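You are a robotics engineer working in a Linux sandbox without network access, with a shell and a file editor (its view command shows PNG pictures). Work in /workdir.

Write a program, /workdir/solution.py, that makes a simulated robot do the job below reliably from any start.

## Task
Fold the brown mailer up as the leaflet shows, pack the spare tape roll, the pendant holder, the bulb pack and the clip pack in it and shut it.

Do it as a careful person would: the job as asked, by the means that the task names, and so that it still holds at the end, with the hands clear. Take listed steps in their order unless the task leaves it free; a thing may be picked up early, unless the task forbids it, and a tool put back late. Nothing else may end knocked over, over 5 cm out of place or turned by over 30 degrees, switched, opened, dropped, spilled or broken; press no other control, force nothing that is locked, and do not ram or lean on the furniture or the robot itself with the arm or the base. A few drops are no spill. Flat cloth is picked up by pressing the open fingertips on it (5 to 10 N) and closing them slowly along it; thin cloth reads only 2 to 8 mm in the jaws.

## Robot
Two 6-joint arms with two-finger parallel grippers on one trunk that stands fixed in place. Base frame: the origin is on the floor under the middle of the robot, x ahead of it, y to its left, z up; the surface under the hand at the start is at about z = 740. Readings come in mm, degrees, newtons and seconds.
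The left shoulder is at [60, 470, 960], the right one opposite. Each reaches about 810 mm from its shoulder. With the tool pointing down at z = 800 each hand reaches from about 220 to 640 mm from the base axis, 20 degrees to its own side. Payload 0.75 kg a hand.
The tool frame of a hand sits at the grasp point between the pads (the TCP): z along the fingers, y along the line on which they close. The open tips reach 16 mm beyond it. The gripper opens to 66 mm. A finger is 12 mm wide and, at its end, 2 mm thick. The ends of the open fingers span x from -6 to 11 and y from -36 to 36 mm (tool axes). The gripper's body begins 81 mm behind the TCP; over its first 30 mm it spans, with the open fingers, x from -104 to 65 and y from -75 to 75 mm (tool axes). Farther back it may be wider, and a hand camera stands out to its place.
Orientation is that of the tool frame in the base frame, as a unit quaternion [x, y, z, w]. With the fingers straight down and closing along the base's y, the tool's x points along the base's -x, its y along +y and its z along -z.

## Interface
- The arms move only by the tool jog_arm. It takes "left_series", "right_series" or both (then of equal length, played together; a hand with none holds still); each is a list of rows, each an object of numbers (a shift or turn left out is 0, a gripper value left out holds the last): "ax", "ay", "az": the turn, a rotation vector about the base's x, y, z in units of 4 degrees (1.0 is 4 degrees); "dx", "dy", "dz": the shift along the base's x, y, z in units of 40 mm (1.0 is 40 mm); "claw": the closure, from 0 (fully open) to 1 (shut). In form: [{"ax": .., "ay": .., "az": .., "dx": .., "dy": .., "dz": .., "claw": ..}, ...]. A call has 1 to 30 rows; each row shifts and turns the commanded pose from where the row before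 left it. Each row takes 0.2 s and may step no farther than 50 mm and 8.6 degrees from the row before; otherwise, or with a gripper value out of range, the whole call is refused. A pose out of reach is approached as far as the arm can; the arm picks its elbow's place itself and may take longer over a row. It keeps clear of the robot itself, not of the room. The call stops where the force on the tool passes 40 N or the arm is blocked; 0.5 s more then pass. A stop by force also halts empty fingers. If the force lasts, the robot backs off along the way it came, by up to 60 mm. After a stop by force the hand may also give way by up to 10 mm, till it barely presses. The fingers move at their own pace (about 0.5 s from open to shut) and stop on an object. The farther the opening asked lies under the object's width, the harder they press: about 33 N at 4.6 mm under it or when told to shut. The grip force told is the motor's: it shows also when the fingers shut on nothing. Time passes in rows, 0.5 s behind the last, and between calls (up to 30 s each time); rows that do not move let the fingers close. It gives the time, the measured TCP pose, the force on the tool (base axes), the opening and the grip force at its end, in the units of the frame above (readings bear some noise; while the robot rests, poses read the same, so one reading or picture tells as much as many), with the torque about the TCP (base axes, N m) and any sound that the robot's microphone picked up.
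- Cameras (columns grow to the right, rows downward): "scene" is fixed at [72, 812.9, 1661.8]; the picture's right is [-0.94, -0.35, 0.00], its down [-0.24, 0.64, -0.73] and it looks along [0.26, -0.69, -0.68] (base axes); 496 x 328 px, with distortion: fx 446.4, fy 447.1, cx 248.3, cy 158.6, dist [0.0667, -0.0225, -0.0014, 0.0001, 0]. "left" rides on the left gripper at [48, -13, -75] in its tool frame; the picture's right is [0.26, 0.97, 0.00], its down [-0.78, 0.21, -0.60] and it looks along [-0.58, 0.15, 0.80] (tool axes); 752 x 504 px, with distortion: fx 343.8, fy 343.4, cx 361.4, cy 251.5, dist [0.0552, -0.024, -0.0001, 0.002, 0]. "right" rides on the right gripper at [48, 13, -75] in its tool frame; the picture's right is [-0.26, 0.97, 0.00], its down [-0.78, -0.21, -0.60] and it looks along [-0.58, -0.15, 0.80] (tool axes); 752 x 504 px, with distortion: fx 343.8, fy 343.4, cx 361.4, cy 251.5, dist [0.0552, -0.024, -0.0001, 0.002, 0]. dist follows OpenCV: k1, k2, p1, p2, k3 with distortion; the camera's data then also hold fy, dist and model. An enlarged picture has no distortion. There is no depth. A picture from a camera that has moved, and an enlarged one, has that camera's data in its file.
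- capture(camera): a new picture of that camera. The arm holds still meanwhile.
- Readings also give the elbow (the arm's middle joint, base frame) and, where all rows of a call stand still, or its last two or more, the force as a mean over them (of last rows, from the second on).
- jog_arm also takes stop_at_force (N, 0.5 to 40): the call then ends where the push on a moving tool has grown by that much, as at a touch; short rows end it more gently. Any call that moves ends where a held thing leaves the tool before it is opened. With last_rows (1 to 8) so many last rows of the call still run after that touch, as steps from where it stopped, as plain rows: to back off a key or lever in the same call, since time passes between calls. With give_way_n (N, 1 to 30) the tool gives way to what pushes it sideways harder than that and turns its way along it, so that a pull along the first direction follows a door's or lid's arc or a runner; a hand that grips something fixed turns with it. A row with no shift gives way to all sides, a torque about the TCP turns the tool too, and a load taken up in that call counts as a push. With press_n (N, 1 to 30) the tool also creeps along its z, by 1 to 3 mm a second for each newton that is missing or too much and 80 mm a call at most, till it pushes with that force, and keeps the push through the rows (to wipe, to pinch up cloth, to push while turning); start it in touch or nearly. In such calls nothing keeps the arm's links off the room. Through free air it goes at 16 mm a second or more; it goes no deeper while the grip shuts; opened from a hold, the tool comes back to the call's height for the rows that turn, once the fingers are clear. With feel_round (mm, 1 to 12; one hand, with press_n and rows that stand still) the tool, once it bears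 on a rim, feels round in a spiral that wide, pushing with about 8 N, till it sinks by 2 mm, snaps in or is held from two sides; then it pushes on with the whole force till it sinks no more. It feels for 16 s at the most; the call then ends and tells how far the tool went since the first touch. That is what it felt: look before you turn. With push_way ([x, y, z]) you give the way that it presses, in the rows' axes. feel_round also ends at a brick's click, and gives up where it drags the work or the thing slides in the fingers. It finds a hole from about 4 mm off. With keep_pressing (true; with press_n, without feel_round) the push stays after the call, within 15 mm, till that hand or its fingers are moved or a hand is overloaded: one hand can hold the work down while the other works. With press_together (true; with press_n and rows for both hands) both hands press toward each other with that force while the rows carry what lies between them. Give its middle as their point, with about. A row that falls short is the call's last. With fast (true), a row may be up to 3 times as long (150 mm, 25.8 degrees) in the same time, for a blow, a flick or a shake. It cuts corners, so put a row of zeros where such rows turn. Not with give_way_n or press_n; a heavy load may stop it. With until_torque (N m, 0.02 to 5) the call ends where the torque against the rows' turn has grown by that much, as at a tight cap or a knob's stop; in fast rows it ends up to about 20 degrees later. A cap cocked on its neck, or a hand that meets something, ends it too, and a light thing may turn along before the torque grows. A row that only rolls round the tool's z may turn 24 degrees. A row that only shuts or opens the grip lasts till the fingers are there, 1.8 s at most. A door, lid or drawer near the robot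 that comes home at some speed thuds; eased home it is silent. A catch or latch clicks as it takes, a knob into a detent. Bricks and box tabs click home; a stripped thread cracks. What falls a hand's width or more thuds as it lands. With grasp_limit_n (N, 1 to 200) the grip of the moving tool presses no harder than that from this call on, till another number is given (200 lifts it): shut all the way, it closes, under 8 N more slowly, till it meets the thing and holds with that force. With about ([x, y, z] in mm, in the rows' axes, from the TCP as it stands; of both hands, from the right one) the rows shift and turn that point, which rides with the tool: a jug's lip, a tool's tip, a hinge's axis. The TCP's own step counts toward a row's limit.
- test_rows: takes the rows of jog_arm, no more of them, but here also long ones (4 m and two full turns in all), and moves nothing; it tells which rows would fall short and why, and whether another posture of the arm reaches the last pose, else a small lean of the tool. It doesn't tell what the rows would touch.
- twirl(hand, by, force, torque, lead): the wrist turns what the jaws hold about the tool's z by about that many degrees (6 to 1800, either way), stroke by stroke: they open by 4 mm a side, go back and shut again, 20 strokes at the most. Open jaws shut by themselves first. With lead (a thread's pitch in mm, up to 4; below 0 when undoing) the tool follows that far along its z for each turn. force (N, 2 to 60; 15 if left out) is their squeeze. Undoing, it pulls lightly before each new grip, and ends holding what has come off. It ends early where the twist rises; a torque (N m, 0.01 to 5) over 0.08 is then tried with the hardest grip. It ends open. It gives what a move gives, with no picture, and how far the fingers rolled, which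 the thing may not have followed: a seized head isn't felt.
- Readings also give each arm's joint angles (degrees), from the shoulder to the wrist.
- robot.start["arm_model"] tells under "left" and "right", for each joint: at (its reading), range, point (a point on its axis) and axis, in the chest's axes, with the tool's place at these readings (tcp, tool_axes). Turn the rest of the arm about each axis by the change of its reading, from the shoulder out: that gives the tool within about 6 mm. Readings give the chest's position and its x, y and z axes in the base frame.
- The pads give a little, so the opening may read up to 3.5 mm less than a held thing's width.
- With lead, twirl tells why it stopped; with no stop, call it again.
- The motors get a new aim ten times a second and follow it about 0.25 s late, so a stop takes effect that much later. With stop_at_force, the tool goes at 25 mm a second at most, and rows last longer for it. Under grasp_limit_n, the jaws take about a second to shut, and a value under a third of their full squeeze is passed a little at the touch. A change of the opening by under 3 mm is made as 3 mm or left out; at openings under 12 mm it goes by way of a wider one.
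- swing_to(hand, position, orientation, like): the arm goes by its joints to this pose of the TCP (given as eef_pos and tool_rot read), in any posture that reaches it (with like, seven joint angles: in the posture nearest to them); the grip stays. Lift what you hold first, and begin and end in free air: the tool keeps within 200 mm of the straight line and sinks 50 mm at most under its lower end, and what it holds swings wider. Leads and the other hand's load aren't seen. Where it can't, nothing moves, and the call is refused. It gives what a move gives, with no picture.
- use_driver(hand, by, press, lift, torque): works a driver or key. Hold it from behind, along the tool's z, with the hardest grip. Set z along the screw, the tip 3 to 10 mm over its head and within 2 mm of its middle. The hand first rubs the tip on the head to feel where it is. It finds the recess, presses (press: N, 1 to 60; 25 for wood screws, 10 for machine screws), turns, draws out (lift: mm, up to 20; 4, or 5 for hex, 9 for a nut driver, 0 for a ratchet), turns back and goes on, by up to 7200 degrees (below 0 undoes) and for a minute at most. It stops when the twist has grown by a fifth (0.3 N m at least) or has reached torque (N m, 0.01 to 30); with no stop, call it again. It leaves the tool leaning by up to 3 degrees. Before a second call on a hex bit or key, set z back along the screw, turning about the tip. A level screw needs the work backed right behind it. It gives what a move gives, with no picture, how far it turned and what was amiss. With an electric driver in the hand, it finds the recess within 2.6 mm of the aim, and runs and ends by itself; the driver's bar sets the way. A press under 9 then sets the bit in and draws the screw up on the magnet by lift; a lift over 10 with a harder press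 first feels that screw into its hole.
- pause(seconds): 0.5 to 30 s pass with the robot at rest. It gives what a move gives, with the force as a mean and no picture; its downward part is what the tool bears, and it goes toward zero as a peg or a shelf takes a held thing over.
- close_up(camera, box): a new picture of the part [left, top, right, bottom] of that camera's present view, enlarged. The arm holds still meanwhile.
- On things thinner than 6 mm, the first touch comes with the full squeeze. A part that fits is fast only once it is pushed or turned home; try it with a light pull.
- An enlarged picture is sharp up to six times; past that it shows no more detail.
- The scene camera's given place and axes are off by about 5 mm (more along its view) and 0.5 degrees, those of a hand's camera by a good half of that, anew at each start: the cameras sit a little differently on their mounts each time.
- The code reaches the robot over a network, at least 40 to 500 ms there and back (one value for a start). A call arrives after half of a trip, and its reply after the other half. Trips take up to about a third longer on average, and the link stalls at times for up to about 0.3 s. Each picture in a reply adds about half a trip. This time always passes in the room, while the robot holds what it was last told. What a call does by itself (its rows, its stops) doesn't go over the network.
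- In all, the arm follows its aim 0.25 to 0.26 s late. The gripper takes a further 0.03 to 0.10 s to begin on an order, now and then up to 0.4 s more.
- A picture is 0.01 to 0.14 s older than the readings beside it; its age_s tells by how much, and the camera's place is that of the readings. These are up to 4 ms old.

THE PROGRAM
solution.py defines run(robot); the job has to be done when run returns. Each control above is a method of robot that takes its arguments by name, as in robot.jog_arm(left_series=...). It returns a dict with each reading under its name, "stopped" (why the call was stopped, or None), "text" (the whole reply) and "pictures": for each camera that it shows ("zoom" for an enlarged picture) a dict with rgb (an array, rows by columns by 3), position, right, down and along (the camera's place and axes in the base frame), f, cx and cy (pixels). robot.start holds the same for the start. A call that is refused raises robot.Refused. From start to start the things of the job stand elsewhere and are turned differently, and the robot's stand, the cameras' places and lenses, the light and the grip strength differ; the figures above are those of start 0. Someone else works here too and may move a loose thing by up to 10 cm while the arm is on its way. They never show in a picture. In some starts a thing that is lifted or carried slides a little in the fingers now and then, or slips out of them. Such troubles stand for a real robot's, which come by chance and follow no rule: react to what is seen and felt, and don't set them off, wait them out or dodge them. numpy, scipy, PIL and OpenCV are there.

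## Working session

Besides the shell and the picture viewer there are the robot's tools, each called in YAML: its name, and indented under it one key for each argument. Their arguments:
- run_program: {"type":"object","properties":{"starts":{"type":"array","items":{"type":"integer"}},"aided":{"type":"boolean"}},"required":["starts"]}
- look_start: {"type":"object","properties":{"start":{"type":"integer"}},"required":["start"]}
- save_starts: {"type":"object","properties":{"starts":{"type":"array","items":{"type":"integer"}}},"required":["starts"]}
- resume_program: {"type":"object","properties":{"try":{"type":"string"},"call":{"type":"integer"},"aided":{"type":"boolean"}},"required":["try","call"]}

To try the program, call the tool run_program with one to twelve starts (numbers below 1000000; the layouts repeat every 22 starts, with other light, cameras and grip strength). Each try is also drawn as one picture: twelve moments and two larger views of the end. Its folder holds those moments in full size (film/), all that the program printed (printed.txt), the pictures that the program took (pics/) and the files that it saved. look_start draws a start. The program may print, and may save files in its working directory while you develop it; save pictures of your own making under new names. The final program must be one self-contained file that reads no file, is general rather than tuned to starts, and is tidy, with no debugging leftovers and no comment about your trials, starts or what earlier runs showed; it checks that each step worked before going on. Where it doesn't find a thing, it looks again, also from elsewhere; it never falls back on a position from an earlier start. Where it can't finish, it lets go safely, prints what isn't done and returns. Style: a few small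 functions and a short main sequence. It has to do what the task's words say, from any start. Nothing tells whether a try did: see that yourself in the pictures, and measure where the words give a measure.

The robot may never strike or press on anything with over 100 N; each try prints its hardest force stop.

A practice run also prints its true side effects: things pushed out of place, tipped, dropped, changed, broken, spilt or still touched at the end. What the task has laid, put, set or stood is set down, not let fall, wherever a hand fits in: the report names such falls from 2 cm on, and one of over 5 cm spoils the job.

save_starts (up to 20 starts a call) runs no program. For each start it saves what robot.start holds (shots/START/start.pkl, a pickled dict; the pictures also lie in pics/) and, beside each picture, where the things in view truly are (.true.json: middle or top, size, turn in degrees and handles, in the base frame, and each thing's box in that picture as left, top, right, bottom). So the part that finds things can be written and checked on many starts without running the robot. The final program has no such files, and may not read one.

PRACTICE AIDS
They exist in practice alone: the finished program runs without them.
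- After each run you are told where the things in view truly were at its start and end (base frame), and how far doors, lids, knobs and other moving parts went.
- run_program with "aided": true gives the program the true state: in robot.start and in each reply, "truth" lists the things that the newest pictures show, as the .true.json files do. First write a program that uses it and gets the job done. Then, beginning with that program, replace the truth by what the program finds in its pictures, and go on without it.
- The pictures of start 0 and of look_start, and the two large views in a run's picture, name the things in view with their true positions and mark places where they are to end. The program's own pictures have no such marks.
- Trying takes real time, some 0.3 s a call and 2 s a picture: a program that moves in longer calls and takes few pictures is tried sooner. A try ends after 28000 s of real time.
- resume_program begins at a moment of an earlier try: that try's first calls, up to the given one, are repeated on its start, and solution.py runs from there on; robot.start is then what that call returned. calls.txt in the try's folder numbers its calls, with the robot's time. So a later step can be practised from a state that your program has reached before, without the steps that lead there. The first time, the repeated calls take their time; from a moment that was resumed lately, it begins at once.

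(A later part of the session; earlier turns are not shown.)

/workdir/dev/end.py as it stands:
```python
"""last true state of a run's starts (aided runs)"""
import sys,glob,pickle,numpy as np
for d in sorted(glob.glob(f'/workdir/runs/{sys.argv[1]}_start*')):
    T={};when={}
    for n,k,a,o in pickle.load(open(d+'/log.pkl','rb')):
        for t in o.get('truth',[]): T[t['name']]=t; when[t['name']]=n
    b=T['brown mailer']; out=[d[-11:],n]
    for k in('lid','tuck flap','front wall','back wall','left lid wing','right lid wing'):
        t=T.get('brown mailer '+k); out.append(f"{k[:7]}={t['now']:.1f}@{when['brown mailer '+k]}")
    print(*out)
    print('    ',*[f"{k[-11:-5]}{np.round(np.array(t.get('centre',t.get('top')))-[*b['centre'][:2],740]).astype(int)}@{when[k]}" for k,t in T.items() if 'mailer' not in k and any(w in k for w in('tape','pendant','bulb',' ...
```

run_program:
  starts: [100,101,102,103,104,107,110,111,112,113,114,115]
  aided: true

```text
start 100: the program ran to its end; ended at 1815 s after 971 calls; force stops 0; side effects: none; picture: runs/070_start100/film.png
truly, at the start (base frame, mm): brown mailer middle [327.0, -6.0, 741.0], turned -95.0 degrees; spare tape roll middle [378.0, 311.0, 748.0], turned 45.0 degrees; brown mailer inside top [331.0, -7.0, 743.0], turned -95.0 degrees; pendant holder middle [467.0, 268.0, 756.0], turned -91.0 degrees; bulb pack middle [318.0, -304.0, 755.0], turned -64.0 degrees; clip pack middle [446.0, -303.0, 751.0], turned -118.0 degrees; brown mailer left inner wall middle [342.0, 180.0, 741.0], turned to 0.0 degrees (shut 90.0, open 0.0); brown mailer left wall top middle [340.0, 148.0, 741.0], turned to 0.0 degrees (shut 90.0, open 0.0); brown mailer right wall top middle [315.0,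 -161.0, 741.0], turned to 0.0 degrees (shut 90.0, open 0.0); brown mailer right outer wall middle [317.0, -128.0, 741.0], turned to -0.0 degrees (shut 90.0, open 0.0); brown mailer right inner wall middle [312.0, -192.0, 741.0], turned to 0.0 degrees (shut 90.0, open 0.0); brown mailer left outer wall middle [337.0, 116.0, 741.0], turned to -0.0 degrees (shut 90.0, open 0.0); brown mailer left back ear middle [420.0, 101.0, 741.0], turned to 0.0 degrees (shut 90.0, open 0.0); brown mailer right back ear middle [402.0, -128.0, 741.0], turned to 0.0 degrees (shut 90.0, open 0.0); brown mailer right front ear middle [234.0, -114.0, 741.0], turned to -0.0 degrees (shut 90.0, open 0.0); brown mailer left front ear middle [253.0, 115.0, 741.0], turned to -0.0 degrees (shut 90.0, open 0.0)
truly, at the end (base frame, mm): brown mailer right wall top middle [382.0, -100.0, 799.0], turned to 92.0 degrees (shut 90.0, open 0.0); brown mailer left wall top middle [373.0, 80.0, 800.0], turned to 88.5 degrees (shut 90.0, open 0.0); brown mailer right outer wall middle [382.0, -104.0, 771.0], turned to 89.5 degrees (shut 90.0, open 0.0); brown mailer right inner wall middle [381.0, -97.0, 771.0], turned to 87.3 degrees (shut 90.0, open 0.0); brown mailer left outer wall middle [373.0, 83.0, 771.0], turned to 89.5 degrees (shut 90.0, open 0.0); brown mailer left lid wing middle [374.0, 69.0, 776.0], turned to 96.9 degrees (shut 90.0, open 0.0)
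truly, parts that move: brown mailer left inner wall turns from 90 (shut) to 0 (open) degrees: 0 at the start, 0 to 105.4 on the way, 90.8 at the end; brown mailer left wall top turns from 90 (shut) to 0 (open) degrees: 0 at the start, 0 to 98.7 on the way, 88.5 at the end; brown mailer right wall top turns from 90 (shut) to 0 (open) degrees: 0 at the start, -4.2 to 99 on the way, 92 at the end; brown mailer right outer wall turns from 90 (shut) to 0 (open) degrees: -0 at the start, -3.7 to 90.5 on the way, 89.5 at the end; brown mailer right inner wall turns from 90 (shut) to 0 (open) degrees: 0 at the start, 0 to 108.9 on the way, 87.3 at the end; brown mailer left outer wall turns from 90 (shut) to 0 (open) degrees: -0 at the start, -0.4 to 90.4 on the way, 89.5 at the end; brown mailer left back ear turns from 90 (shut) to 0 (open) degrees: 0 at the start, -78.8 to 158.6 on the way, 89.5 at the end; brown mailer right back ear turns from 90 (shut) to 0 (open) degrees: 0 at the start, -78.8 to 159 on the way, 89.5 at the end
971 The mailer is folded, packed and shut.

start 101: the program ran to its end; ended at 1650 s after 948 calls; force stops 0; side effects: none; picture: runs/070_start101/film.png
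truly, at the start (base frame, mm): brown mailer middle [342.0, -2.0, 741.0], turned -79.0 degrees; spare tape roll middle [335.0, 346.0, 748.0], turned 62.0 degrees; brown mailer inside top [346.0, -1.0, 743.0], turned -79.0 degrees; pendant holder middle [542.0, 233.0, 756.0], turned -69.0 degrees; bulb pack middle [413.0, -310.0, 755.0], turned -80.0 degrees; clip pack middle [509.0, -315.0, 751.0], turned -84.0 degrees; brown mailer right front ear middle [282.0, -131.0, 741.0], turned to -0.0 degrees (shut 90.0, open 0.0); brown mailer left outer wall middle [319.0, 118.0, 741.0], turned to -0.0 degrees (shut 90.0, open 0.0); brown mailer left wall top middle [313.0, 150.0, 741.0], turned to 0.0 degrees (shut 90.0, open 0.0); brown mailer right outer wall middle [366.0, -122.0, 741.0], turned to -0.0 degrees (shut 90.0, open 0.0); brown mailer right wall top middle [372.0, -154.0, 741.0], turned to 0.0 degrees (shut 90.0, open 0.0); brown mailer left inner wall middle [307.0, 181.0, 741.0], turned to 0.0 degrees (shut 90.0, open 0.0); brown mailer right inner wall middle [378.0, -185.0, 741.0], turned to 0.0 degrees (shut 90.0, open 0.0); brown mailer left back ear middle [403.0, 127.0, 741.0], turned to 0.0 degrees (shut 90.0, open 0.0); brown mailer left front ear middle [238.0, 95.0, 741.0], turned to -0.0 degrees (shut 90.0, open 0.0); brown mailer right back ear middle [447.0, -98.0, 741.0], turned to 0.0 degrees (shut 90.0, open 0.0)
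truly, at the end (base frame, mm): brown mailer right wall top middle [384.0, -78.0, 799.0], turned to 91.8 degrees (shut 90.0, open 0.0); brown mailer left wall top middle [365.0, 102.0, 800.0], turned to 86.6 degrees (shut 90.0, open 0.0); brown mailer right outer wall middle [385.0, -81.0, 771.0], turned to 89.5 degrees (shut 90.0, open 0.0); brown mailer right inner wall middle [384.0, -74.0, 771.0], turned to 87.5 degrees (shut 90.0, open 0.0); brown mailer left outer wall middle [364.0, 105.0, 771.0], turned to 89.5 degrees (shut 90.0, open 0.0); brown mailer left inner wall middle [365.0, 98.0, 771.0], turned to 92.7 degrees (shut 90.0, open 0.0); brown mailer left lid wing middle [366.0, 91.0, 776.0], turned to 96.6 degrees (shut 90.0, open 0.0)
truly, parts that move: brown mailer right front ear turns from 90 (shut) to 0 (open) degrees: -0 at the start, -60.7 to 172 on the way, 89.5 at the end; brown mailer left outer wall turns from 90 (shut) to 0 (open) degrees: -0 at the start, -0.4 to 90.4 on the way, 89.5 at the end; brown mailer left wall top turns from 90 (shut) to 0 (open) degrees: 0 at the start, 0 to 98.2 on the way, 86.6 at the end; brown mailer right outer wall turns from 90 (shut) to 0 (open) degrees: -0 at the start, -3.7 to 90.4 on the way, 89.5 at the end; brown mailer right wall top turns from 90 (shut) to 0 (open) degrees: 0 at the start, -4.2 to 98.5 on the way, 91.8 at the end; brown mailer left inner wall turns from 90 (shut) to 0 (open) degrees: 0 at the start, 0 to 110 on the way, 92.7 at the end; brown mailer right inner wall turns from 90 (shut) to 0 (open) degrees: 0 at the start, 0 to 108.8 on the way, 87.5 at the end; brown mailer left back ear turns from 90 (shut) to 0 (open) degrees: 0 at the start, -78.8 to 156 on the way, 89.5 at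 the end
948 The mailer is folded, packed and shut.

start 102: the program ran to its end; ended at 1393 s after 891 calls; force stops 0; side effects: none; picture: runs/070_start102/film.png
truly, at the start (base frame, mm): brown mailer middle [333.0, 39.0, 741.0], turned -89.0 degrees; spare tape roll middle [296.0, 328.0, 748.0], turned 11.0 degrees; brown mailer inside top [337.0, 40.0, 743.0], turned -89.0 degrees; pendant holder middle [520.0, 266.0, 756.0], turned -108.0 degrees; bulb pack middle [322.0, -309.0, 755.0], turned -49.0 degrees; clip pack middle [491.0, -306.0, 751.0], turned -85.0 degrees; brown mailer right outer wall middle [334.0, -83.0, 741.0], turned to -0.0 degrees (shut 90.0, open 0.0); brown mailer right wall top middle [334.0, -115.0, 741.0], turned to 0.0 degrees (shut 90.0, open 0.0); brown mailer right inner wall middle [335.0, -147.0, 741.0], turned to 0.0 degrees (shut 90.0, open 0.0); brown mailer right back ear middle [418.0, -74.0, 741.0], turned to 0.0 degrees (shut 90.0, open 0.0); brown mailer right front ear middle [250.0, -76.0, 741.0], turned to -0.0 degrees (shut 90.0, open 0.0); brown mailer left outer wall middle [331.0, 162.0, 741.0], turned to -0.0 degrees (shut 90.0, open 0.0); brown mailer left wall top middle [331.0, 194.0, 741.0], turned to 0.0 degrees (shut 90.0, open 0.0); brown mailer back wall middle [418.0, 40.0, 741.0], turned to -0.0 degrees (shut 90.0, open 0.0); brown mailer left inner wall middle [331.0, 226.0, 741.0], turned to 0.0 degrees (shut 90.0, open 0.0); brown mailer left front ear middle [247.0, 153.0, 741.0], turned to -0.0 degrees (shut 90.0, open 0.0)
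truly, at the end (base frame, mm): brown mailer right wall top middle [387.0, -98.0, 799.0], turned to 92.4 degrees (shut 90.0, open 0.0); brown mailer right outer wall middle [387.0, -101.0, 771.0], turned to 89.5 degrees (shut 90.0, open 0.0); brown mailer left wall top middle [379.0, 83.0, 800.0], turned to 87.6 degrees (shut 90.0, open 0.0); brown mailer right inner wall middle [387.0, -94.0, 771.0], turned to 86.8 degrees (shut 90.0, open 0.0); brown mailer left outer wall middle [379.0, 86.0, 771.0], turned to 89.5 degrees (shut 90.0, open 0.0); brown mailer left inner wall middle [379.0, 79.0, 771.0], turned to 91.6 degrees (shut 90.0, open 0.0); brown mailer left lid wing middle [380.0, 72.0, 776.0], turned to 95.9 degrees (shut 90.0, open 0.0)
truly, parts that move: brown mailer right outer wall turns from 90 (shut) to 0 (open) degrees: -0 at the start, -3.3 to 90.5 on the way, 89.5 at the end; brown mailer right wall top turns from 90 (shut) to 0 (open) degrees: 0 at the start, -3.9 to 98.4 on the way, 92.4 at the end; brown mailer right inner wall turns from 90 (shut) to 0 (open) degrees: 0 at the start, 0 to 109.5 on the way, 86.8 at the end; brown mailer right back ear turns from 90 (shut) to 0 (open) degrees: 0 at the start, -78.8 to 158.2 on the way, 89.5 at the end; brown mailer right front ear turns from 90 (shut) to 0 (open) degrees: -0 at the start, -47.1 to 172 on the way, 89.5 at the end; brown mailer left outer wall turns from 90 (shut) to 0 (open) degrees: -0 at the start, -1.5 to 90.4 on the way, 89.5 at the end; brown mailer left wall top turns from 90 (shut) to 0 (open) degrees: 0 at the start, 0 to 98.6 on the way, 87.6 at the end; brown mailer back wall turns from 90 (shut) to 0 (open) degrees: -0 at the start, -0 to 162.6 on the way, 91.2 at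 the end
891 The mailer is folded, packed and shut.

start 103: the program ran to its end; ended at 1514 s after 955 calls; force stops 0; side effects: none; picture: runs/070_start103/film.png
truly, at the start (base frame, mm): brown mailer middle [334.0, 21.0, 741.0], turned -119.0 degrees; spare tape roll middle [385.0, 315.0, 748.0], turned 34.0 degrees; brown mailer inside top [338.0, 19.0, 743.0], turned -119.0 degrees; pendant holder middle [506.0, 210.0, 756.0], turned -51.0 degrees; bulb pack middle [425.0, -323.0, 755.0], turned -89.0 degrees; clip pack middle [545.0, -309.0, 751.0], turned -58.0 degrees; brown mailer right lid wing middle [434.0, -151.0, 741.0], turned to 0.0 degrees (shut 90.0, open 0.0); brown mailer right back ear middle [353.0, -120.0, 741.0], turned to 0.0 degrees (shut 90.0, open 0.0); brown mailer right inner wall middle [245.0, -143.0, 741.0], turned to 0.0 degrees (shut 90.0, open 0.0); brown mailer right wall top middle [260.0, -115.0, 741.0], turned to 0.0 degrees (shut 90.0, open 0.0); brown mailer right outer wall middle [275.0, -87.0, 741.0], turned to -0.0 degrees (shut 90.0, open 0.0); brown mailer lid middle [483.0, -60.0, 741.0], turned to -0.0 degrees (shut 90.0, open 0.0); brown mailer back wall middle [409.0, -20.0, 741.0], turned to -0.0 degrees (shut 90.0, open 0.0); brown mailer tuck flap middle [553.0, -99.0, 741.0], turned to -0.0 degrees (shut 90.0, open 0.0); brown mailer left front ear middle [315.0, 162.0, 741.0], turned to -0.0 degrees (shut 90.0, open 0.0); brown mailer left outer wall middle [393.0, 128.0, 741.0], turned to -0.0 degrees (shut 90.0, open 0.0)
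truly, at the end (base frame, mm): brown mailer right wall top middle [402.0, -75.0, 799.0], turned to 92.4 degrees (shut 90.0, open 0.0); brown mailer left wall top middle [379.0, 104.0, 800.0], turned to 89.4 degrees (shut 90.0, open 0.0); brown mailer right outer wall middle [403.0, -78.0, 771.0], turned to 89.5 degrees (shut 90.0, open 0.0); brown mailer right inner wall middle [402.0, -71.0, 771.0], turned to 86.9 degrees (shut 90.0, open 0.0); brown mailer left outer wall middle [379.0, 107.0, 771.0], turned to 89.5 degrees (shut 90.0, open 0.0); brown mailer left lid wing middle [381.0, 94.0, 776.0], turned to 95.7 degrees (shut 90.0, open 0.0)
truly, parts that move: brown mailer right lid wing turns from 90 (shut) to 0 (open) degrees: 0 at the start, 0 to 172 on the way, 95.7 at the end; brown mailer right back ear turns from 90 (shut) to 0 (open) degrees: 0 at the start, -78.8 to 160.2 on the way, 89.5 at the end; brown mailer right inner wall turns from 90 (shut) to 0 (open) degrees: 0 at the start, 0 to 100.3 on the way, 86.9 at the end; brown mailer right wall top turns from 90 (shut) to 0 (open) degrees: 0 at the start, -3.3 to 99.3 on the way, 92.4 at the end; brown mailer right outer wall turns from 90 (shut) to 0 (open) degrees: -0 at the start, -3.3 to 90.5 on the way, 89.5 at the end; brown mailer lid turns from 90 (shut) to 0 (open) degrees: -0 at the start, -0.9 to 91.5 on the way, 91.5 at the end; brown mailer back wall turns from 90 (shut) to 0 (open) degrees: -0 at the start, -0 to 162.6 on the way, 90.9 at the end; brown mailer tuck flap turns from 90 (shut) to 0 (open) degrees: -0 at the start, -0.2 to 118.2 on the way, 88.1 at the end
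954 The mailer is folded, packed and shut.

start 104: the program ran to its end; ended at 1499 s after 931 calls; force stops 0; side effects: none; picture: runs/070_start104/film.png
truly, at the start (base frame, mm): brown mailer middle [319.0, -15.0, 741.0], turned -98.0 degrees; spare tape roll middle [346.0, 342.0, 748.0], turned 30.0 degrees; brown mailer inside top [323.0, -15.0, 743.0], turned -98.0 degrees; pendant holder middle [573.0, 224.0, 756.0], turned -89.0 degrees; bulb pack middle [390.0, -317.0, 755.0], turned -78.0 degrees; clip pack middle [510.0, -336.0, 751.0], turned -76.0 degrees; brown mailer right inner wall middle [293.0, -200.0, 741.0], turned to 0.0 degrees (shut 90.0, open 0.0); brown mailer right back ear middle [386.0, -140.0, 741.0], turned to 0.0 degrees (shut 90.0, open 0.0); brown mailer right wall top middle [297.0, -168.0, 741.0], turned to 0.0 degrees (shut 90.0, open 0.0); brown mailer left wall top middle [341.0, 139.0, 741.0], turned to 0.0 degrees (shut 90.0, open 0.0); brown mailer left outer wall middle [337.0, 107.0, 741.0], turned to -0.0 degrees (shut 90.0, open 0.0); brown mailer left inner wall middle [346.0, 170.0, 741.0], turned to 0.0 degrees (shut 90.0, open 0.0); brown mailer right outer wall middle [302.0, -136.0, 741.0], turned to -0.0 degrees (shut 90.0, open 0.0); brown mailer left front ear middle [252.0, 111.0, 741.0], turned to -0.0 degrees (shut 90.0, open 0.0); brown mailer left back ear middle [419.0, 87.0, 741.0], turned to 0.0 degrees (shut 90.0, open 0.0); brown mailer right lid wing middle [473.0, -141.0, 741.0], turned to 0.0 degrees (shut 90.0, open 0.0)
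truly, at the end (base frame, mm): brown mailer right wall top middle [391.0, -97.0, 799.0], turned to 92.2 degrees (shut 90.0, open 0.0); brown mailer right outer wall middle [392.0, -101.0, 771.0], turned to 89.5 degrees (shut 90.0, open 0.0); brown mailer left wall top middle [381.0, 83.0, 800.0], turned to 88.6 degrees (shut 90.0, open 0.0); brown mailer right inner wall middle [391.0, -93.0, 771.0], turned to 87.1 degrees (shut 90.0, open 0.0); brown mailer left outer wall middle [381.0, 86.0, 771.0], turned to 89.5 degrees (shut 90.0, open 0.0); brown mailer left lid wing middle [382.0, 72.0, 776.0], turned to 96.3 degrees (shut 90.0, open 0.0)
truly, parts that move: brown mailer right inner wall turns from 90 (shut) to 0 (open) degrees: 0 at the start, -0.1 to 107.7 on the way, 87.1 at the end; brown mailer right back ear turns from 90 (shut) to 0 (open) degrees: 0 at the start, -59.2 to 156.8 on the way, 89.5 at the end; brown mailer right wall top turns from 90 (shut) to 0 (open) degrees: 0 at the start, -4.2 to 98.7 on the way, 92.2 at the end; brown mailer left wall top turns from 90 (shut) to 0 (open) degrees: 0 at the start, 0 to 98.6 on the way, 88.6 at the end; brown mailer left outer wall turns from 90 (shut) to 0 (open) degrees: -0 at the start, -0.5 to 90.4 on the way, 89.5 at the end; brown mailer left inner wall turns from 90 (shut) to 0 (open) degrees: 0 at the start, 0 to 109.9 on the way, 90.7 at the end; brown mailer right outer wall turns from 90 (shut) to 0 (open) degrees: -0 at the start, -2.2 to 90.5 on the way, 89.5 at the end; brown mailer left front ear turns from 90 (shut) to 0 (open) degrees: -0 at the start, -75.6 to 168 on the way, 89.5 at the end
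931 The mailer is folded, packed and shut.

start 107: the program ran to its end; ended at 1795 s after 924 calls; force stops 0; side effects: none; picture: runs/070_start107/film.png
truly, at the start (base frame, mm): brown mailer middle [333.0, 6.0, 741.0], turned -78.0 degrees; spare tape roll middle [432.0, 309.0, 748.0], turned 24.0 degrees; brown mailer inside top [337.0, 7.0, 743.0], turned -78.0 degrees; pendant holder middle [518.0, 300.0, 756.0], turned -75.0 degrees; bulb pack middle [303.0, -324.0, 755.0], turned -99.0 degrees; clip pack middle [563.0, -303.0, 751.0], turned -97.0 degrees; brown mailer left outer wall middle [307.0, 126.0, 741.0], turned to -0.0 degrees (shut 90.0, open 0.0); brown mailer left wall top middle [300.0, 158.0, 741.0], turned to 0.0 degrees (shut 90.0, open 0.0); brown mailer left inner wall middle [293.0, 189.0, 741.0], turned to 0.0 degrees (shut 90.0, open 0.0); brown mailer left back ear middle [391.0, 136.0, 741.0], turned to 0.0 degrees (shut 90.0, open 0.0); brown mailer left front ear middle [226.0, 101.0, 741.0], turned to -0.0 degrees (shut 90.0, open 0.0); brown mailer back wall middle [417.0, 25.0, 741.0], turned to -0.0 degrees (shut 90.0, open 0.0); brown mailer left lid wing middle [477.0, 143.0, 741.0], turned to 0.0 degrees (shut 90.0, open 0.0); brown mailer front wall middle [250.0, -12.0, 741.0], turned to 0.0 degrees (shut 90.0, open 0.0); brown mailer right front ear middle [275.0, -124.0, 741.0], turned to -0.0 degrees (shut 90.0, open 0.0); brown mailer lid middle [498.0, 42.0, 741.0], turned to -0.0 degrees (shut 90.0, open 0.0)
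truly, at the end (base frame, mm): brown mailer right wall top middle [384.0, -102.0, 799.0], turned to 91.8 degrees (shut 90.0, open 0.0); brown mailer left wall top middle [379.0, 78.0, 800.0], turned to 89.2 degrees (shut 90.0, open 0.0); brown mailer right outer wall middle [384.0, -106.0, 771.0], turned to 89.5 degrees (shut 90.0, open 0.0); brown mailer right inner wall middle [384.0, -98.0, 771.0], turned to 87.5 degrees (shut 90.0, open 0.0); brown mailer left outer wall middle [378.0, 81.0, 771.0], turned to 89.5 degrees (shut 90.0, open 0.0); brown mailer left inner wall middle [379.0, 74.0, 771.0], turned to 90.0 degrees (shut 90.0, open 0.0); brown mailer left lid wing middle [379.0, 67.0, 776.0], turned to 97.5 degrees (shut 90.0, open 0.0)
truly, parts that move: brown mailer left outer wall turns from 90 (shut) to 0 (open) degrees: -0 at the start, -2 to 90.4 on the way, 89.5 at the end; brown mailer left wall top turns from 90 (shut) to 0 (open) degrees: 0 at the start, 0 to 99.3 on the way, 89.2 at the end; brown mailer left inner wall turns from 90 (shut) to 0 (open) degrees: 0 at the start, -0.1 to 109.6 on the way, 90 at the end; brown mailer left back ear turns from 90 (shut) to 0 (open) degrees: 0 at the start, -78.8 to 163.9 on the way, 89.5 at the end; brown mailer left front ear turns from 90 (shut) to 0 (open) degrees: -0 at the start, -75.5 to 170.1 on the way, 89.5 at the end; brown mailer back wall turns from 90 (shut) to 0 (open) degrees: -0 at the start, -0 to 162.6 on the way, 91.2 at the end; brown mailer left lid wing turns from 90 (shut) to 0 (open) degrees: 0 at the start, 0 to 172 on the way, 97.5 at the end; brown mailer front wall turns from 90 (shut) to 0 (open) degrees: 0 at the start, 0 to 161.7 on the way, 89.2 at the end
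924 The mailer is folded, packed and shut.

start 110: the program ran to its end; ended at 1415 s after 915 calls; force stops 0; side effects: none; picture: runs/070_start110/film.png
truly, at the start (base frame, mm): brown mailer middle [358.0, -53.0, 741.0], turned -112.0 degrees; spare tape roll middle [296.0, 263.0, 748.0], turned 49.0 degrees; brown mailer inside top [362.0, -55.0, 743.0], turned -112.0 degrees; pendant holder middle [480.0, 215.0, 756.0], turned -91.0 degrees; bulb pack middle [312.0, -340.0, 755.0], turned -80.0 degrees; clip pack middle [409.0, -285.0, 751.0], turned -117.0 degrees; brown mailer right back ear middle [394.0, -191.0, 741.0], turned to 0.0 degrees (shut 90.0, open 0.0); brown mailer left front ear middle [323.0, 85.0, 741.0], turned to -0.0 degrees (shut 90.0, open 0.0); brown mailer right lid wing middle [478.0, -212.0, 741.0], turned to 0.0 degrees (shut 90.0, open 0.0); brown mailer front wall middle [279.0, -22.0, 741.0], turned to 0.0 degrees (shut 90.0, open 0.0); brown mailer right inner wall middle [289.0, -227.0, 741.0], turned to 0.0 degrees (shut 90.0, open 0.0); brown mailer right wall top middle [301.0, -197.0, 741.0], turned to 0.0 degrees (shut 90.0, open 0.0); brown mailer right outer wall middle [313.0, -167.0, 741.0], turned to -0.0 degrees (shut 90.0, open 0.0); brown mailer left outer wall middle [404.0, 61.0, 741.0], turned to -0.0 degrees (shut 90.0, open 0.0); brown mailer left wall top middle [416.0, 91.0, 741.0], turned to 0.0 degrees (shut 90.0, open 0.0); brown mailer left inner wall middle [428.0, 120.0, 741.0], turned to 0.0 degrees (shut 90.0, open 0.0)
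truly, at the end (base frame, mm): brown mailer right wall top middle [391.0, -97.0, 800.0], turned to 86.0 degrees (shut 90.0, open 0.0); brown mailer left wall top middle [379.0, 83.0, 800.0], turned to 89.3 degrees (shut 90.0, open 0.0); brown mailer right outer wall middle [391.0, -100.0, 771.0], turned to 89.5 degrees (shut 90.0, open 0.0); brown mailer right inner wall middle [391.0, -93.0, 771.0], turned to 93.3 degrees (shut 90.0, open 0.0); brown mailer left outer wall middle [379.0, 86.0, 771.0], turned to 89.5 degrees (shut 90.0, open 0.0); brown mailer left lid wing middle [381.0, 73.0, 776.0], turned to 95.8 degrees (shut 90.0, open 0.0)
truly, parts that move: brown mailer right back ear turns from 90 (shut) to 0 (open) degrees: 0 at the start, -64.8 to 153.1 on the way, 89.5 at the end; brown mailer left front ear turns from 90 (shut) to 0 (open) degrees: -0 at the start, -75.9 to 169.4 on the way, 89.5 at the end; brown mailer right lid wing turns from 90 (shut) to 0 (open) degrees: 0 at the start, 0 to 172 on the way, 95.8 at the end; brown mailer front wall turns from 90 (shut) to 0 (open) degrees: 0 at the start, 0 to 161.9 on the way, 89.3 at the end; brown mailer right inner wall turns from 90 (shut) to 0 (open) degrees: 0 at the start, 0 to 107.4 on the way, 93.3 at the end; brown mailer right wall top turns from 90 (shut) to 0 (open) degrees: 0 at the start, -4 to 98.2 on the way, 86 at the end; brown mailer right outer wall turns from 90 (shut) to 0 (open) degrees: -0 at the start, -5 to 90.4 on the way, 89.5 at the end; brown mailer left outer wall turns from 90 (shut) to 0 (open) degrees: -0 at the start, -1.5 to 90.4 on the way, 89.5 at the end
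915 The mailer is folded, packed and shut.

start 111: the program ran to its end; ended at 1496 s after 980 calls; force stops 0; side effects: none; picture: runs/070_start111/film.png
truly, at the start (base frame, mm): brown mailer middle [351.0, 22.0, 741.0], turned -91.0 degrees; spare tape roll middle [274.0, 319.0, 748.0], turned 29.0 degrees; brown mailer inside top [355.0, 22.0, 743.0], turned -91.0 degrees; pendant holder middle [469.0, 210.0, 756.0], turned -87.0 degrees; bulb pack middle [334.0, -284.0, 755.0], turned -98.0 degrees; clip pack middle [497.0, -294.0, 751.0], turned -97.0 degrees; brown mailer left wall top middle [354.0, 177.0, 741.0], turned to 0.0 degrees (shut 90.0, open 0.0); brown mailer left outer wall middle [354.0, 145.0, 741.0], turned to -0.0 degrees (shut 90.0, open 0.0); brown mailer left back ear middle [438.0, 135.0, 741.0], turned to 0.0 degrees (shut 90.0, open 0.0); brown mailer left inner wall middle [355.0, 209.0, 741.0], turned to 0.0 degrees (shut 90.0, open 0.0); brown mailer left front ear middle [269.0, 139.0, 741.0], turned to -0.0 degrees (shut 90.0, open 0.0); brown mailer left lid wing middle [524.0, 122.0, 741.0], turned to 0.0 degrees (shut 90.0, open 0.0); brown mailer back wall middle [437.0, 20.0, 741.0], turned to -0.0 degrees (shut 90.0, open 0.0); brown mailer front wall middle [266.0, 24.0, 741.0], turned to 0.0 degrees (shut 90.0, open 0.0); brown mailer lid middle [520.0, 18.0, 741.0], turned to -0.0 degrees (shut 90.0, open 0.0); brown mailer right front ear middle [264.0, -91.0, 741.0], turned to -0.0 degrees (shut 90.0, open 0.0)
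truly, at the end (base frame, mm): brown mailer right wall top middle [392.0, -98.0, 799.0], turned to 91.8 degrees (shut 90.0, open 0.0); brown mailer right outer wall middle [392.0, -101.0, 771.0], turned to 89.5 degrees (shut 90.0, open 0.0); brown mailer left wall top middle [382.0, 82.0, 800.0], turned to 87.0 degrees (shut 90.0, open 0.0); brown mailer right inner wall middle [392.0, -94.0, 771.0], turned to 87.4 degrees (shut 90.0, open 0.0); brown mailer left outer wall middle [382.0, 85.0, 771.0], turned to 89.5 degrees (shut 90.0, open 0.0); brown mailer left inner wall middle [383.0, 78.0, 771.0], turned to 92.2 degrees (shut 90.0, open 0.0); brown mailer left lid wing middle [383.0, 72.0, 776.0], turned to 95.6 degrees (shut 90.0, open 0.0)
truly, parts that move: brown mailer left wall top turns from 90 (shut) to 0 (open) degrees: 0 at the start, 0 to 99.1 on the way, 87 at the end; brown mailer left outer wall turns from 90 (shut) to 0 (open) degrees: -0 at the start, -1.3 to 90.4 on the way, 89.5 at the end; brown mailer left back ear turns from 90 (shut) to 0 (open) degrees: 0 at the start, -78.8 to 164.1 on the way, 89.5 at the end; brown mailer left inner wall turns from 90 (shut) to 0 (open) degrees: 0 at the start, 0 to 108.7 on the way, 92.2 at the end; brown mailer left front ear turns from 90 (shut) to 0 (open) degrees: -0 at the start, -77.6 to 170.7 on the way, 89.5 at the end; brown mailer left lid wing turns from 90 (shut) to 0 (open) degrees: 0 at the start, 0 to 172 on the way, 95.6 at the end; brown mailer back wall turns from 90 (shut) to 0 (open) degrees: -0 at the start, -0 to 162.7 on the way, 91.2 at the end; brown mailer front wall turns from 90 (shut) to 0 (open) degrees: 0 at the start, 0 to 162.4 on the way, 89.2 at the end
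979 The mailer is folded, packed and shut.

start 112: the program ran to its end; ended at 2070 s after 1105 calls; force stops 0; side effects: none; picture: runs/070_start112/film.png
truly, at the start (base frame, mm): brown mailer middle [385.0, -14.0, 741.0], turned -120.0 degrees; spare tape roll middle [342.0, 218.0, 748.0], turned 58.0 degrees; brown mailer inside top [389.0, -16.0, 743.0], turned -120.0 degrees; pendant holder middle [467.0, 252.0, 756.0], turned -96.0 degrees; bulb pack middle [346.0, -307.0, 755.0], turned -50.0 degrees; clip pack middle [467.0, -321.0, 751.0], turned -92.0 degrees; brown mailer left front ear middle [370.0, 128.0, 741.0], turned to -0.0 degrees (shut 90.0, open 0.0); brown mailer front wall middle [312.0, 29.0, 741.0], turned to 0.0 degrees (shut 90.0, open 0.0); brown mailer left outer wall middle [447.0, 92.0, 741.0], turned to -0.0 degrees (shut 90.0, open 0.0); brown mailer left wall top middle [463.0, 120.0, 741.0], turned to 0.0 degrees (shut 90.0, open 0.0); brown mailer right back ear middle [400.0, -155.0, 741.0], turned to 0.0 degrees (shut 90.0, open 0.0); brown mailer right inner wall middle [292.0, -175.0, 741.0], turned to 0.0 degrees (shut 90.0, open 0.0); brown mailer right wall top middle [308.0, -148.0, 741.0], turned to 0.0 degrees (shut 90.0, open 0.0); brown mailer left inner wall middle [479.0, 148.0, 741.0], turned to 0.0 degrees (shut 90.0, open 0.0); brown mailer right outer wall middle [324.0, -120.0, 741.0], turned to -0.0 degrees (shut 90.0, open 0.0); brown mailer right lid wing middle [481.0, -189.0, 741.0], turned to 0.0 degrees (shut 90.0, open 0.0)
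truly, at the end (base frame, mm): brown mailer right wall top middle [381.0, -90.0, 799.0], turned to 91.1 degrees (shut 90.0, open 0.0); brown mailer left wall top middle [372.0, 90.0, 800.0], turned to 88.1 degrees (shut 90.0, open 0.0); brown mailer right outer wall middle [381.0, -94.0, 771.0], turned to 89.5 degrees (shut 90.0, open 0.0); brown mailer right inner wall middle [381.0, -86.0, 771.0], turned to 88.2 degrees (shut 90.0, open 0.0); brown mailer left outer wall middle [372.0, 93.0, 771.0], turned to 89.5 degrees (shut 90.0, open 0.0); brown mailer right lid wing middle [381.0, -79.0, 776.0], turned to 96.9 degrees (shut 90.0, open 0.0); brown mailer left lid wing middle [373.0, 79.0, 776.0], turned to 96.9 degrees (shut 90.0, open 0.0)
truly, parts that move: brown mailer left front ear turns from 90 (shut) to 0 (open) degrees: -0 at the start, -76.1 to 170.6 on the way, 89.5 at the end; brown mailer front wall turns from 90 (shut) to 0 (open) degrees: 0 at the start, 0 to 161.9 on the way, 89.2 at the end; brown mailer left outer wall turns from 90 (shut) to 0 (open) degrees: -0 at the start, -0.4 to 90.4 on the way, 89.5 at the end; brown mailer left wall top turns from 90 (shut) to 0 (open) degrees: 0 at the start, 0 to 99 on the way, 88.1 at the end; brown mailer right back ear turns from 90 (shut) to 0 (open) degrees: 0 at the start, -65.8 to 159.6 on the way, 89.5 at the end; brown mailer right inner wall turns from 90 (shut) to 0 (open) degrees: 0 at the start, 0 to 109 on the way, 88.2 at the end; brown mailer right wall top turns from 90 (shut) to 0 (open) degrees: 0 at the start, -4.2 to 98.2 on the way, 91.1 at the end; brown mailer left inner wall turns from 90 (shut) to 0 (open) degrees: 0 at the start, 0 to 109.3 on the way, 91.2 at the end
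1105 The mailer is folded, packed and shut.

start 113: the program ran to its end; ended at 1518 s after 981 calls; force stops 0; side effects: none; picture: runs/070_start113/film.png
truly, at the start (base frame, mm): brown mailer middle [339.0, -46.0, 741.0], turned -110.0 degrees; spare tape roll middle [300.0, 248.0, 748.0], turned 7.0 degrees; brown mailer inside top [343.0, -47.0, 743.0], turned -110.0 degrees; pendant holder middle [429.0, 298.0, 756.0], turned -126.0 degrees; bulb pack middle [290.0, -326.0, 755.0], turned -65.0 degrees; clip pack middle [435.0, -323.0, 751.0], turned -53.0 degrees; brown mailer right back ear middle [379.0, -182.0, 741.0], turned to 0.0 degrees (shut 90.0, open 0.0); brown mailer left outer wall middle [380.0, 69.0, 741.0], turned to -0.0 degrees (shut 90.0, open 0.0); brown mailer left front ear middle [299.0, 91.0, 741.0], turned to -0.0 degrees (shut 90.0, open 0.0); brown mailer left wall top middle [391.0, 100.0, 741.0], turned to 0.0 degrees (shut 90.0, open 0.0); brown mailer left inner wall middle [402.0, 130.0, 741.0], turned to 0.0 degrees (shut 90.0, open 0.0); brown mailer right lid wing middle [464.0, -201.0, 741.0], turned to 0.0 degrees (shut 90.0, open 0.0); brown mailer right outer wall middle [297.0, -161.0, 741.0], turned to -0.0 degrees (shut 90.0, open 0.0); brown mailer right wall top middle [287.0, -192.0, 741.0], turned to 0.0 degrees (shut 90.0, open 0.0); brown mailer back wall middle [420.0, -75.0, 741.0], turned to -0.0 degrees (shut 90.0, open 0.0); brown mailer right inner wall middle [276.0, -221.0, 741.0], turned to 0.0 degrees (shut 90.0, open 0.0)
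truly, at the end (base frame, mm): brown mailer right wall top middle [391.0, -95.0, 799.0], turned to 92.2 degrees (shut 90.0, open 0.0); brown mailer left wall top middle [383.0, 86.0, 800.0], turned to 89.0 degrees (shut 90.0, open 0.0); brown mailer right outer wall middle [391.0, -98.0, 771.0], turned to 89.5 degrees (shut 90.0, open 0.0); brown mailer right inner wall middle [391.0, -91.0, 771.0], turned to 87.1 degrees (shut 90.0, open 0.0); brown mailer left outer wall middle [382.0, 89.0, 771.0], turned to 89.5 degrees (shut 90.0, open 0.0); brown mailer right lid wing middle [391.0, -84.0, 776.0], turned to 95.8 degrees (shut 90.0, open 0.0); brown mailer left inner wall middle [383.0, 82.0, 771.0], turned to 90.3 degrees (shut 90.0, open 0.0); brown mailer left lid wing middle [383.0, 75.0, 776.0], turned to 96.0 degrees (shut 90.0, open 0.0)
truly, parts that move: brown mailer right back ear turns from 90 (shut) to 0 (open) degrees: 0 at the start, -78.8 to 159 on the way, 89.5 at the end; brown mailer left outer wall turns from 90 (shut) to 0 (open) degrees: -0 at the start, -2.1 to 90.4 on the way, 89.5 at the end; brown mailer left front ear turns from 90 (shut) to 0 (open) degrees: -0 at the start, -77 to 168.7 on the way, 89.5 at the end; brown mailer left wall top turns from 90 (shut) to 0 (open) degrees: 0 at the start, 0 to 99.4 on the way, 89 at the end; brown mailer left inner wall turns from 90 (shut) to 0 (open) degrees: 0 at the start, 0 to 108.7 on the way, 90.3 at the end; brown mailer right lid wing turns from 90 (shut) to 0 (open) degrees: 0 at the start, 0 to 172 on the way, 95.8 at the end; brown mailer right outer wall turns from 90 (shut) to 0 (open) degrees: -0 at the start, -2.5 to 90.5 on the way, 89.5 at the end; brown mailer right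 wall top turns from 90 (shut) to 0 (open) degrees: 0 at the start, -3.5 to 99.4 on the way, 92.2 at the end
981 The mailer is folded, packed and shut.

start 114: the program ran to its end; ended at 1584 s after 967 calls; force stops 0; side effects: none; picture: runs/070_start114/film.png
truly, at the start (base frame, mm): brown mailer middle [377.0, -142.0, 741.0], turned -85.0 degrees; spare tape roll middle [355.0, 234.0, 748.0], turned 52.0 degrees; brown mailer inside top [381.0, -141.0, 743.0], turned -85.0 degrees; pendant holder middle [450.0, 220.0, 756.0], turned -118.0 degrees; bulb pack middle [259.0, -378.0, 755.0], turned -94.0 degrees; clip pack middle [486.0, -414.0, 751.0], turned -62.0 degrees; brown mailer left front ear middle [284.0, -34.0, 741.0], turned to -0.0 degrees (shut 90.0, open 0.0); brown mailer left inner wall middle [362.0, 45.0, 741.0], turned to 0.0 degrees (shut 90.0, open 0.0); brown mailer left wall top middle [364.0, 13.0, 741.0], turned to 0.0 degrees (shut 90.0, open 0.0); brown mailer left outer wall middle [367.0, -19.0, 741.0], turned to -0.0 degrees (shut 90.0, open 0.0); brown mailer right front ear middle [302.0, -263.0, 741.0], turned to -0.0 degrees (shut 90.0, open 0.0); brown mailer right outer wall middle [387.0, -264.0, 741.0], turned to -0.0 degrees (shut 90.0, open 0.0); brown mailer right wall top middle [389.0, -296.0, 741.0], turned to 0.0 degrees (shut 90.0, open 0.0); brown mailer right inner wall middle [392.0, -328.0, 741.0], turned to 0.0 degrees (shut 90.0, open 0.0); brown mailer front wall middle [292.0, -148.0, 741.0], turned to 0.0 degrees (shut 90.0, open 0.0); brown mailer left back ear middle [451.0, -20.0, 741.0], turned to 0.0 degrees (shut 90.0, open 0.0)
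truly, at the end (base frame, mm): brown mailer right wall top middle [388.0, -101.0, 799.0], turned to 92.7 degrees (shut 90.0, open 0.0); brown mailer left wall top middle [382.0, 80.0, 800.0], turned to 87.7 degrees (shut 90.0, open 0.0); brown mailer right outer wall middle [388.0, -104.0, 771.0], turned to 89.5 degrees (shut 90.0, open 0.0); brown mailer right inner wall middle [388.0, -97.0, 771.0], turned to 86.6 degrees (shut 90.0, open 0.0); brown mailer left outer wall middle [382.0, 83.0, 771.0], turned to 89.5 degrees (shut 90.0, open 0.0); brown mailer left inner wall middle [382.0, 76.0, 771.0], turned to 91.6 degrees (shut 90.0, open 0.0); brown mailer left lid wing middle [383.0, 69.0, 776.0], turned to 96.4 degrees (shut 90.0, open 0.0)
truly, parts that move: brown mailer left front ear turns from 90 (shut) to 0 (open) degrees: -0 at the start, -75.9 to 165.3 on the way, 89.5 at the end; brown mailer left inner wall turns from 90 (shut) to 0 (open) degrees: 0 at the start, 0 to 102.1 on the way, 91.6 at the end; brown mailer left wall top turns from 90 (shut) to 0 (open) degrees: 0 at the start, 0 to 97.7 on the way, 87.7 at the end; brown mailer left outer wall turns from 90 (shut) to 0 (open) degrees: -0 at the start, -0.4 to 90.5 on the way, 89.5 at the end; brown mailer right front ear turns from 90 (shut) to 0 (open) degrees: -0 at the start, -66 to 172 on the way, 89.5 at the end; brown mailer right outer wall turns from 90 (shut) to 0 (open) degrees: -0 at the start, -3.6 to 90.5 on the way, 89.5 at the end; brown mailer right wall top turns from 90 (shut) to 0 (open) degrees: 0 at the start, -3.3 to 99.5 on the way, 92.7 at the end; brown mailer right inner wall turns from 90 (shut) to 0 (open) degrees: 0 at the start, 0 to 107.9 on the way, 86.6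 at the end
967 The mailer is folded, packed and shut.

start 115: the program ran to its end; ended at 1661 s after 933 calls; force stops 0; side effects: none; picture: runs/070_start115/film.png
truly, at the start (base frame, mm): brown mailer middle [331.0, -2.0, 741.0], turned -116.0 degrees; spare tape roll middle [445.0, 275.0, 748.0], turned 79.0 degrees; brown mailer inside top [335.0, -4.0, 743.0], turned -116.0 degrees; pendant holder middle [525.0, 221.0, 756.0], turned -121.0 degrees; bulb pack middle [325.0, -324.0, 755.0], turned -93.0 degrees; clip pack middle [391.0, -355.0, 751.0], turned -75.0 degrees; brown mailer left front ear middle [305.0, 138.0, 741.0], turned to -0.0 degrees (shut 90.0, open 0.0); brown mailer left outer wall middle [384.0, 108.0, 741.0], turned to -0.0 degrees (shut 90.0, open 0.0); brown mailer left wall top middle [398.0, 137.0, 741.0], turned to 0.0 degrees (shut 90.0, open 0.0); brown mailer left inner wall middle [412.0, 166.0, 741.0], turned to 0.0 degrees (shut 90.0, open 0.0); brown mailer front wall middle [254.0, 35.0, 741.0], turned to 0.0 degrees (shut 90.0, open 0.0); brown mailer left back ear middle [457.0, 64.0, 741.0], turned to 0.0 degrees (shut 90.0, open 0.0); brown mailer right back ear middle [357.0, -142.0, 741.0], turned to 0.0 degrees (shut 90.0, open 0.0); brown mailer right outer wall middle [278.0, -113.0, 741.0], turned to -0.0 degrees (shut 90.0, open 0.0); brown mailer right wall top middle [264.0, -142.0, 741.0], turned to 0.0 degrees (shut 90.0, open 0.0); brown mailer right inner wall middle [250.0, -171.0, 741.0], turned to 0.0 degrees (shut 90.0, open 0.0)
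truly, at the end (base frame, mm): brown mailer right wall top middle [381.0, -96.0, 800.0], turned to 84.0 degrees (shut 90.0, open 0.0); brown mailer left wall top middle [376.0, 84.0, 800.0], turned to 87.8 degrees (shut 90.0, open 0.0); brown mailer right outer wall middle [381.0, -100.0, 771.0], turned to 89.5 degrees (shut 90.0, open 0.0); brown mailer right inner wall middle [381.0, -93.0, 772.0], turned to 95.3 degrees (shut 90.0, open 0.0); brown mailer left outer wall middle [376.0, 87.0, 771.0], turned to 89.5 degrees (shut 90.0, open 0.0); brown mailer left inner wall middle [376.0, 80.0, 771.0], turned to 91.5 degrees (shut 90.0, open 0.0); brown mailer left lid wing middle [377.0, 73.0, 776.0], turned to 96.8 degrees (shut 90.0, open 0.0)
truly, parts that move: brown mailer left front ear turns from 90 (shut) to 0 (open) degrees: -0 at the start, -74.5 to 168.4 on the way, 89.5 at the end; brown mailer left outer wall turns from 90 (shut) to 0 (open) degrees: -0 at the start, -0.5 to 90.5 on the way, 89.5 at the end; brown mailer left wall top turns from 90 (shut) to 0 (open) degrees: 0 at the start, 0 to 95.7 on the way, 87.8 at the end; brown mailer left inner wall turns from 90 (shut) to 0 (open) degrees: 0 at the start, 0 to 110 on the way, 91.5 at the end; brown mailer front wall turns from 90 (shut) to 0 (open) degrees: 0 at the start, 0 to 161.4 on the way, 89.2 at the end; brown mailer left back ear turns from 90 (shut) to 0 (open) degrees: 0 at the start, -78.8 to 153.5 on the way, 89.5 at the end; brown mailer right back ear turns from 90 (shut) to 0 (open) degrees: 0 at the start, -62.6 to 160.9 on the way, 89.5 at the end; brown mailer right outer wall turns from 90 (shut) to 0 (open) degrees: -0 at the start, -3.7 to 90.4 on the way, 89.5 at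 the end
933 The mailer is folded, packed and shut.
```

```bash
cd /workdir; mkdir -p dev_070; cp dev/*.py dev/*.sh dev_070/; python3 dev/end.py 070 | paste - - | sed 's/@[0-9]*//g; s/  */ /g' | cut -c1-210; for d in runs/070_start*; do grep -E "stopped|FAULT|: |CRASH" $d/dev.txt | grep -v heard | cut -c1-130 | sed "s/^/${d##*start} /"; done; for d in runs/070_start*; do echo ${d##*start} $(awk '$2!="item"&&$2!="!heard"{print $2}' $d/dev.txt | uniq -c | awk '{printf "%s%s ",substr($2,1,6),($1>1?"*"$1:"")}'); done
```

```text
70_start100 971 lid=91.1 tuck fl=88.4 front w=89.2 back wa=91.2 left li=96.9 right l=96.7	 e tape[25 31 11] dant h[ 32 -38 19] bulb[-24 31 18] clip[-17 -31 14]
70_start101 948 lid=91.1 tuck fl=88.5 front w=89.2 back wa=91.3 left li=96.6 right l=96.8	 e tape[20 31 11] dant h[ 35 -34 19] bulb[-25 29 18] clip[-15 -34 14]
70_start102 891 lid=91.2 tuck fl=88.4 front w=89.2 back wa=91.2 left li=95.9 right l=95.8	 e tape[24 31 11] dant h[ 32 -36 19] bulb[-22 31 18] clip[-18 -33 14]
70_start103 954 lid=91.5 tuck fl=88.1 front w=89.4 back wa=90.9 left li=95.7 right l=95.7	 e tape[19 33 11] dant h[ 33 -34 19] bulb[-25 29 18] clip[-14 -33 14]
70_start104 931 lid=91.4 tuck fl=88.1 front w=89.3 back wa=90.9 left li=96.3 right l=96.1	 e tape[24 31 11] dant h[ 31 -35 19] bulb[-25 31 18] clip[-17 -31 14]
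70_start107 924 lid=91.2 tuck fl=88.4 front w=89.2 back wa=91.2 left li=97.5 right l=97.5	 e tape[26 31 11] dant h[ 31 -37 19] bulb[-24 28 18] clip[-18 -34 14]
70_start110 915 lid=91.5 tuck fl=88.1 front w=89.3 back wa=90.9 left li=95.8 right l=95.8	 e tape[21 31 11] dant h[ 30 -36 19] bulb[-28 29 18] clip[-19 -34 14]
70_start111 979 lid=91.2 tuck fl=88.4 front w=89.2 back wa=91.2 left li=95.6 right l=95.8	 e tape[25 29 11] dant h[ 31 -35 19] bulb[-24 29 18] clip[-17 -34 14]
70_start112 1105 lid=91.1 tuck fl=88.5 front w=89.2 back wa=91.2 left li=96.9 right l=96.9	 e tape[11 31 11] dant h[ 16 -38 19] bulb[-30 30 18] clip[-26 -33 14]
70_start113 981 lid=91.1 tuck fl=88.4 front w=89.2 back wa=91.2 left li=96.0 right l=95.8	 e tape[23 29 11] dant h[ 33 -35 19] bulb[-27 32 18] clip[-17 -30 14]
70_start114 967 lid=91.1 tuck fl=88.5 front w=89.2 back wa=91.2 left li=96.4 right l=96.1	 e tape[25 30 11] dant h[ 33 -38 19] bulb[-23 32 18] clip[-14 -31 14]
70_start115 933 lid=91.1 tuck fl=88.4 front w=89.2 back wa=91.2 left li=96.8 right l=96.5	 e tape[25 30 11] dant h[ 30 -37 19] bulb[-22 32 18] clip[-17 -32 14]
100 723 FAULT carry
100 723 packing the pendant holder: injected
100 cal*2 find_m fold_t centre lift_f*3 turn fold_w centre lift_f turn fold_w fold_e centre fold_e square fold fold_s*2 fold fold_s*2 centre pack FAULT packin pack centre pack*3 crease*3 shut The
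101 cal*2 find_m fold_t centre lift_f*3 turn fold_w centre lift_f turn fold_w fold_e centre fold_e square fold fold_s*2 centre fold fold_s*2 centre pack*4 crease*3 shut The
102 cal*2 find_m fold_t lift_f*3 turn fold_w centre lift_f turn fold_w fold_e*2 square fold fold_s*2 fold fold_s*2 centre pack*4 crease*3 shut The
103 cal*2 find_m fold_t centre lift_f*3 turn fold_w centre lift_f turn fold_w fold_e centre fold_e square centre fold fold_s*2 fold fold_s*2 centre pack*4 crease*3 shut The
104 cal*2 find_m fold_t centre lift_f*3 turn fold_w centre lift_f turn fold_w fold_e centre fold_e square fold fold_s*2 fold fold_s*2 centre pack*4 crease*3 shut The
107 cal*2 find_m fold_t centre lift_f*3 turn fold_w centre lift_f turn fold_w fold_e centre fold_e square fold fold_s*2 fold fold_s*2 centre pack*4 crease*3 shut The
110 cal*2 find_m fold_t centre lift_f*2 centre lift_f turn fold_w centre lift_f turn fold_w fold_e*2 square fold fold_s*2 fold fold_s*2 centre pack*4 crease*3 shut The
111 cal*2 find_m fold_t lift_f*3 centre lift_f turn fold_w centre lift_f turn fold_w fold_e centre fold_e square fold fold_s*2 centre fold fold_s*2 centre pack*4 crease*3 shut The
112 cal*2 find_m fold_t centre*7 lift_f*2 centre lift_f turn fold_w centre lift_f turn fold_w fold_e*2 square fold fold_s*2 fold fold_s*2 pack*4 centre crease*4 centre crease shut The
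113 cal*2 find_m fold_t centre lift_f*2 centre lift_f turn fold_w centre lift_f turn fold_w fold_e centre fold_e square fold fold_s*2 centre fold fold_s*2 centre pack*4 crease*3 shut The
114 cal*2 find_m fold_t centre*2 lift_f*3 turn fold_w centre lift_f turn fold_w fold_e centre fold_e square fold fold_s*2 centre fold fold_s*2 centre pack*4 crease*3 shut The
115 cal*2 find_m fold_t centre lift_f*3 turn fold_w centre lift_f turn fold_w fold_e*2 square*2 fold fold_s*2 fold fold_s*2 pack*4 crease centre crease*2 shut The
```

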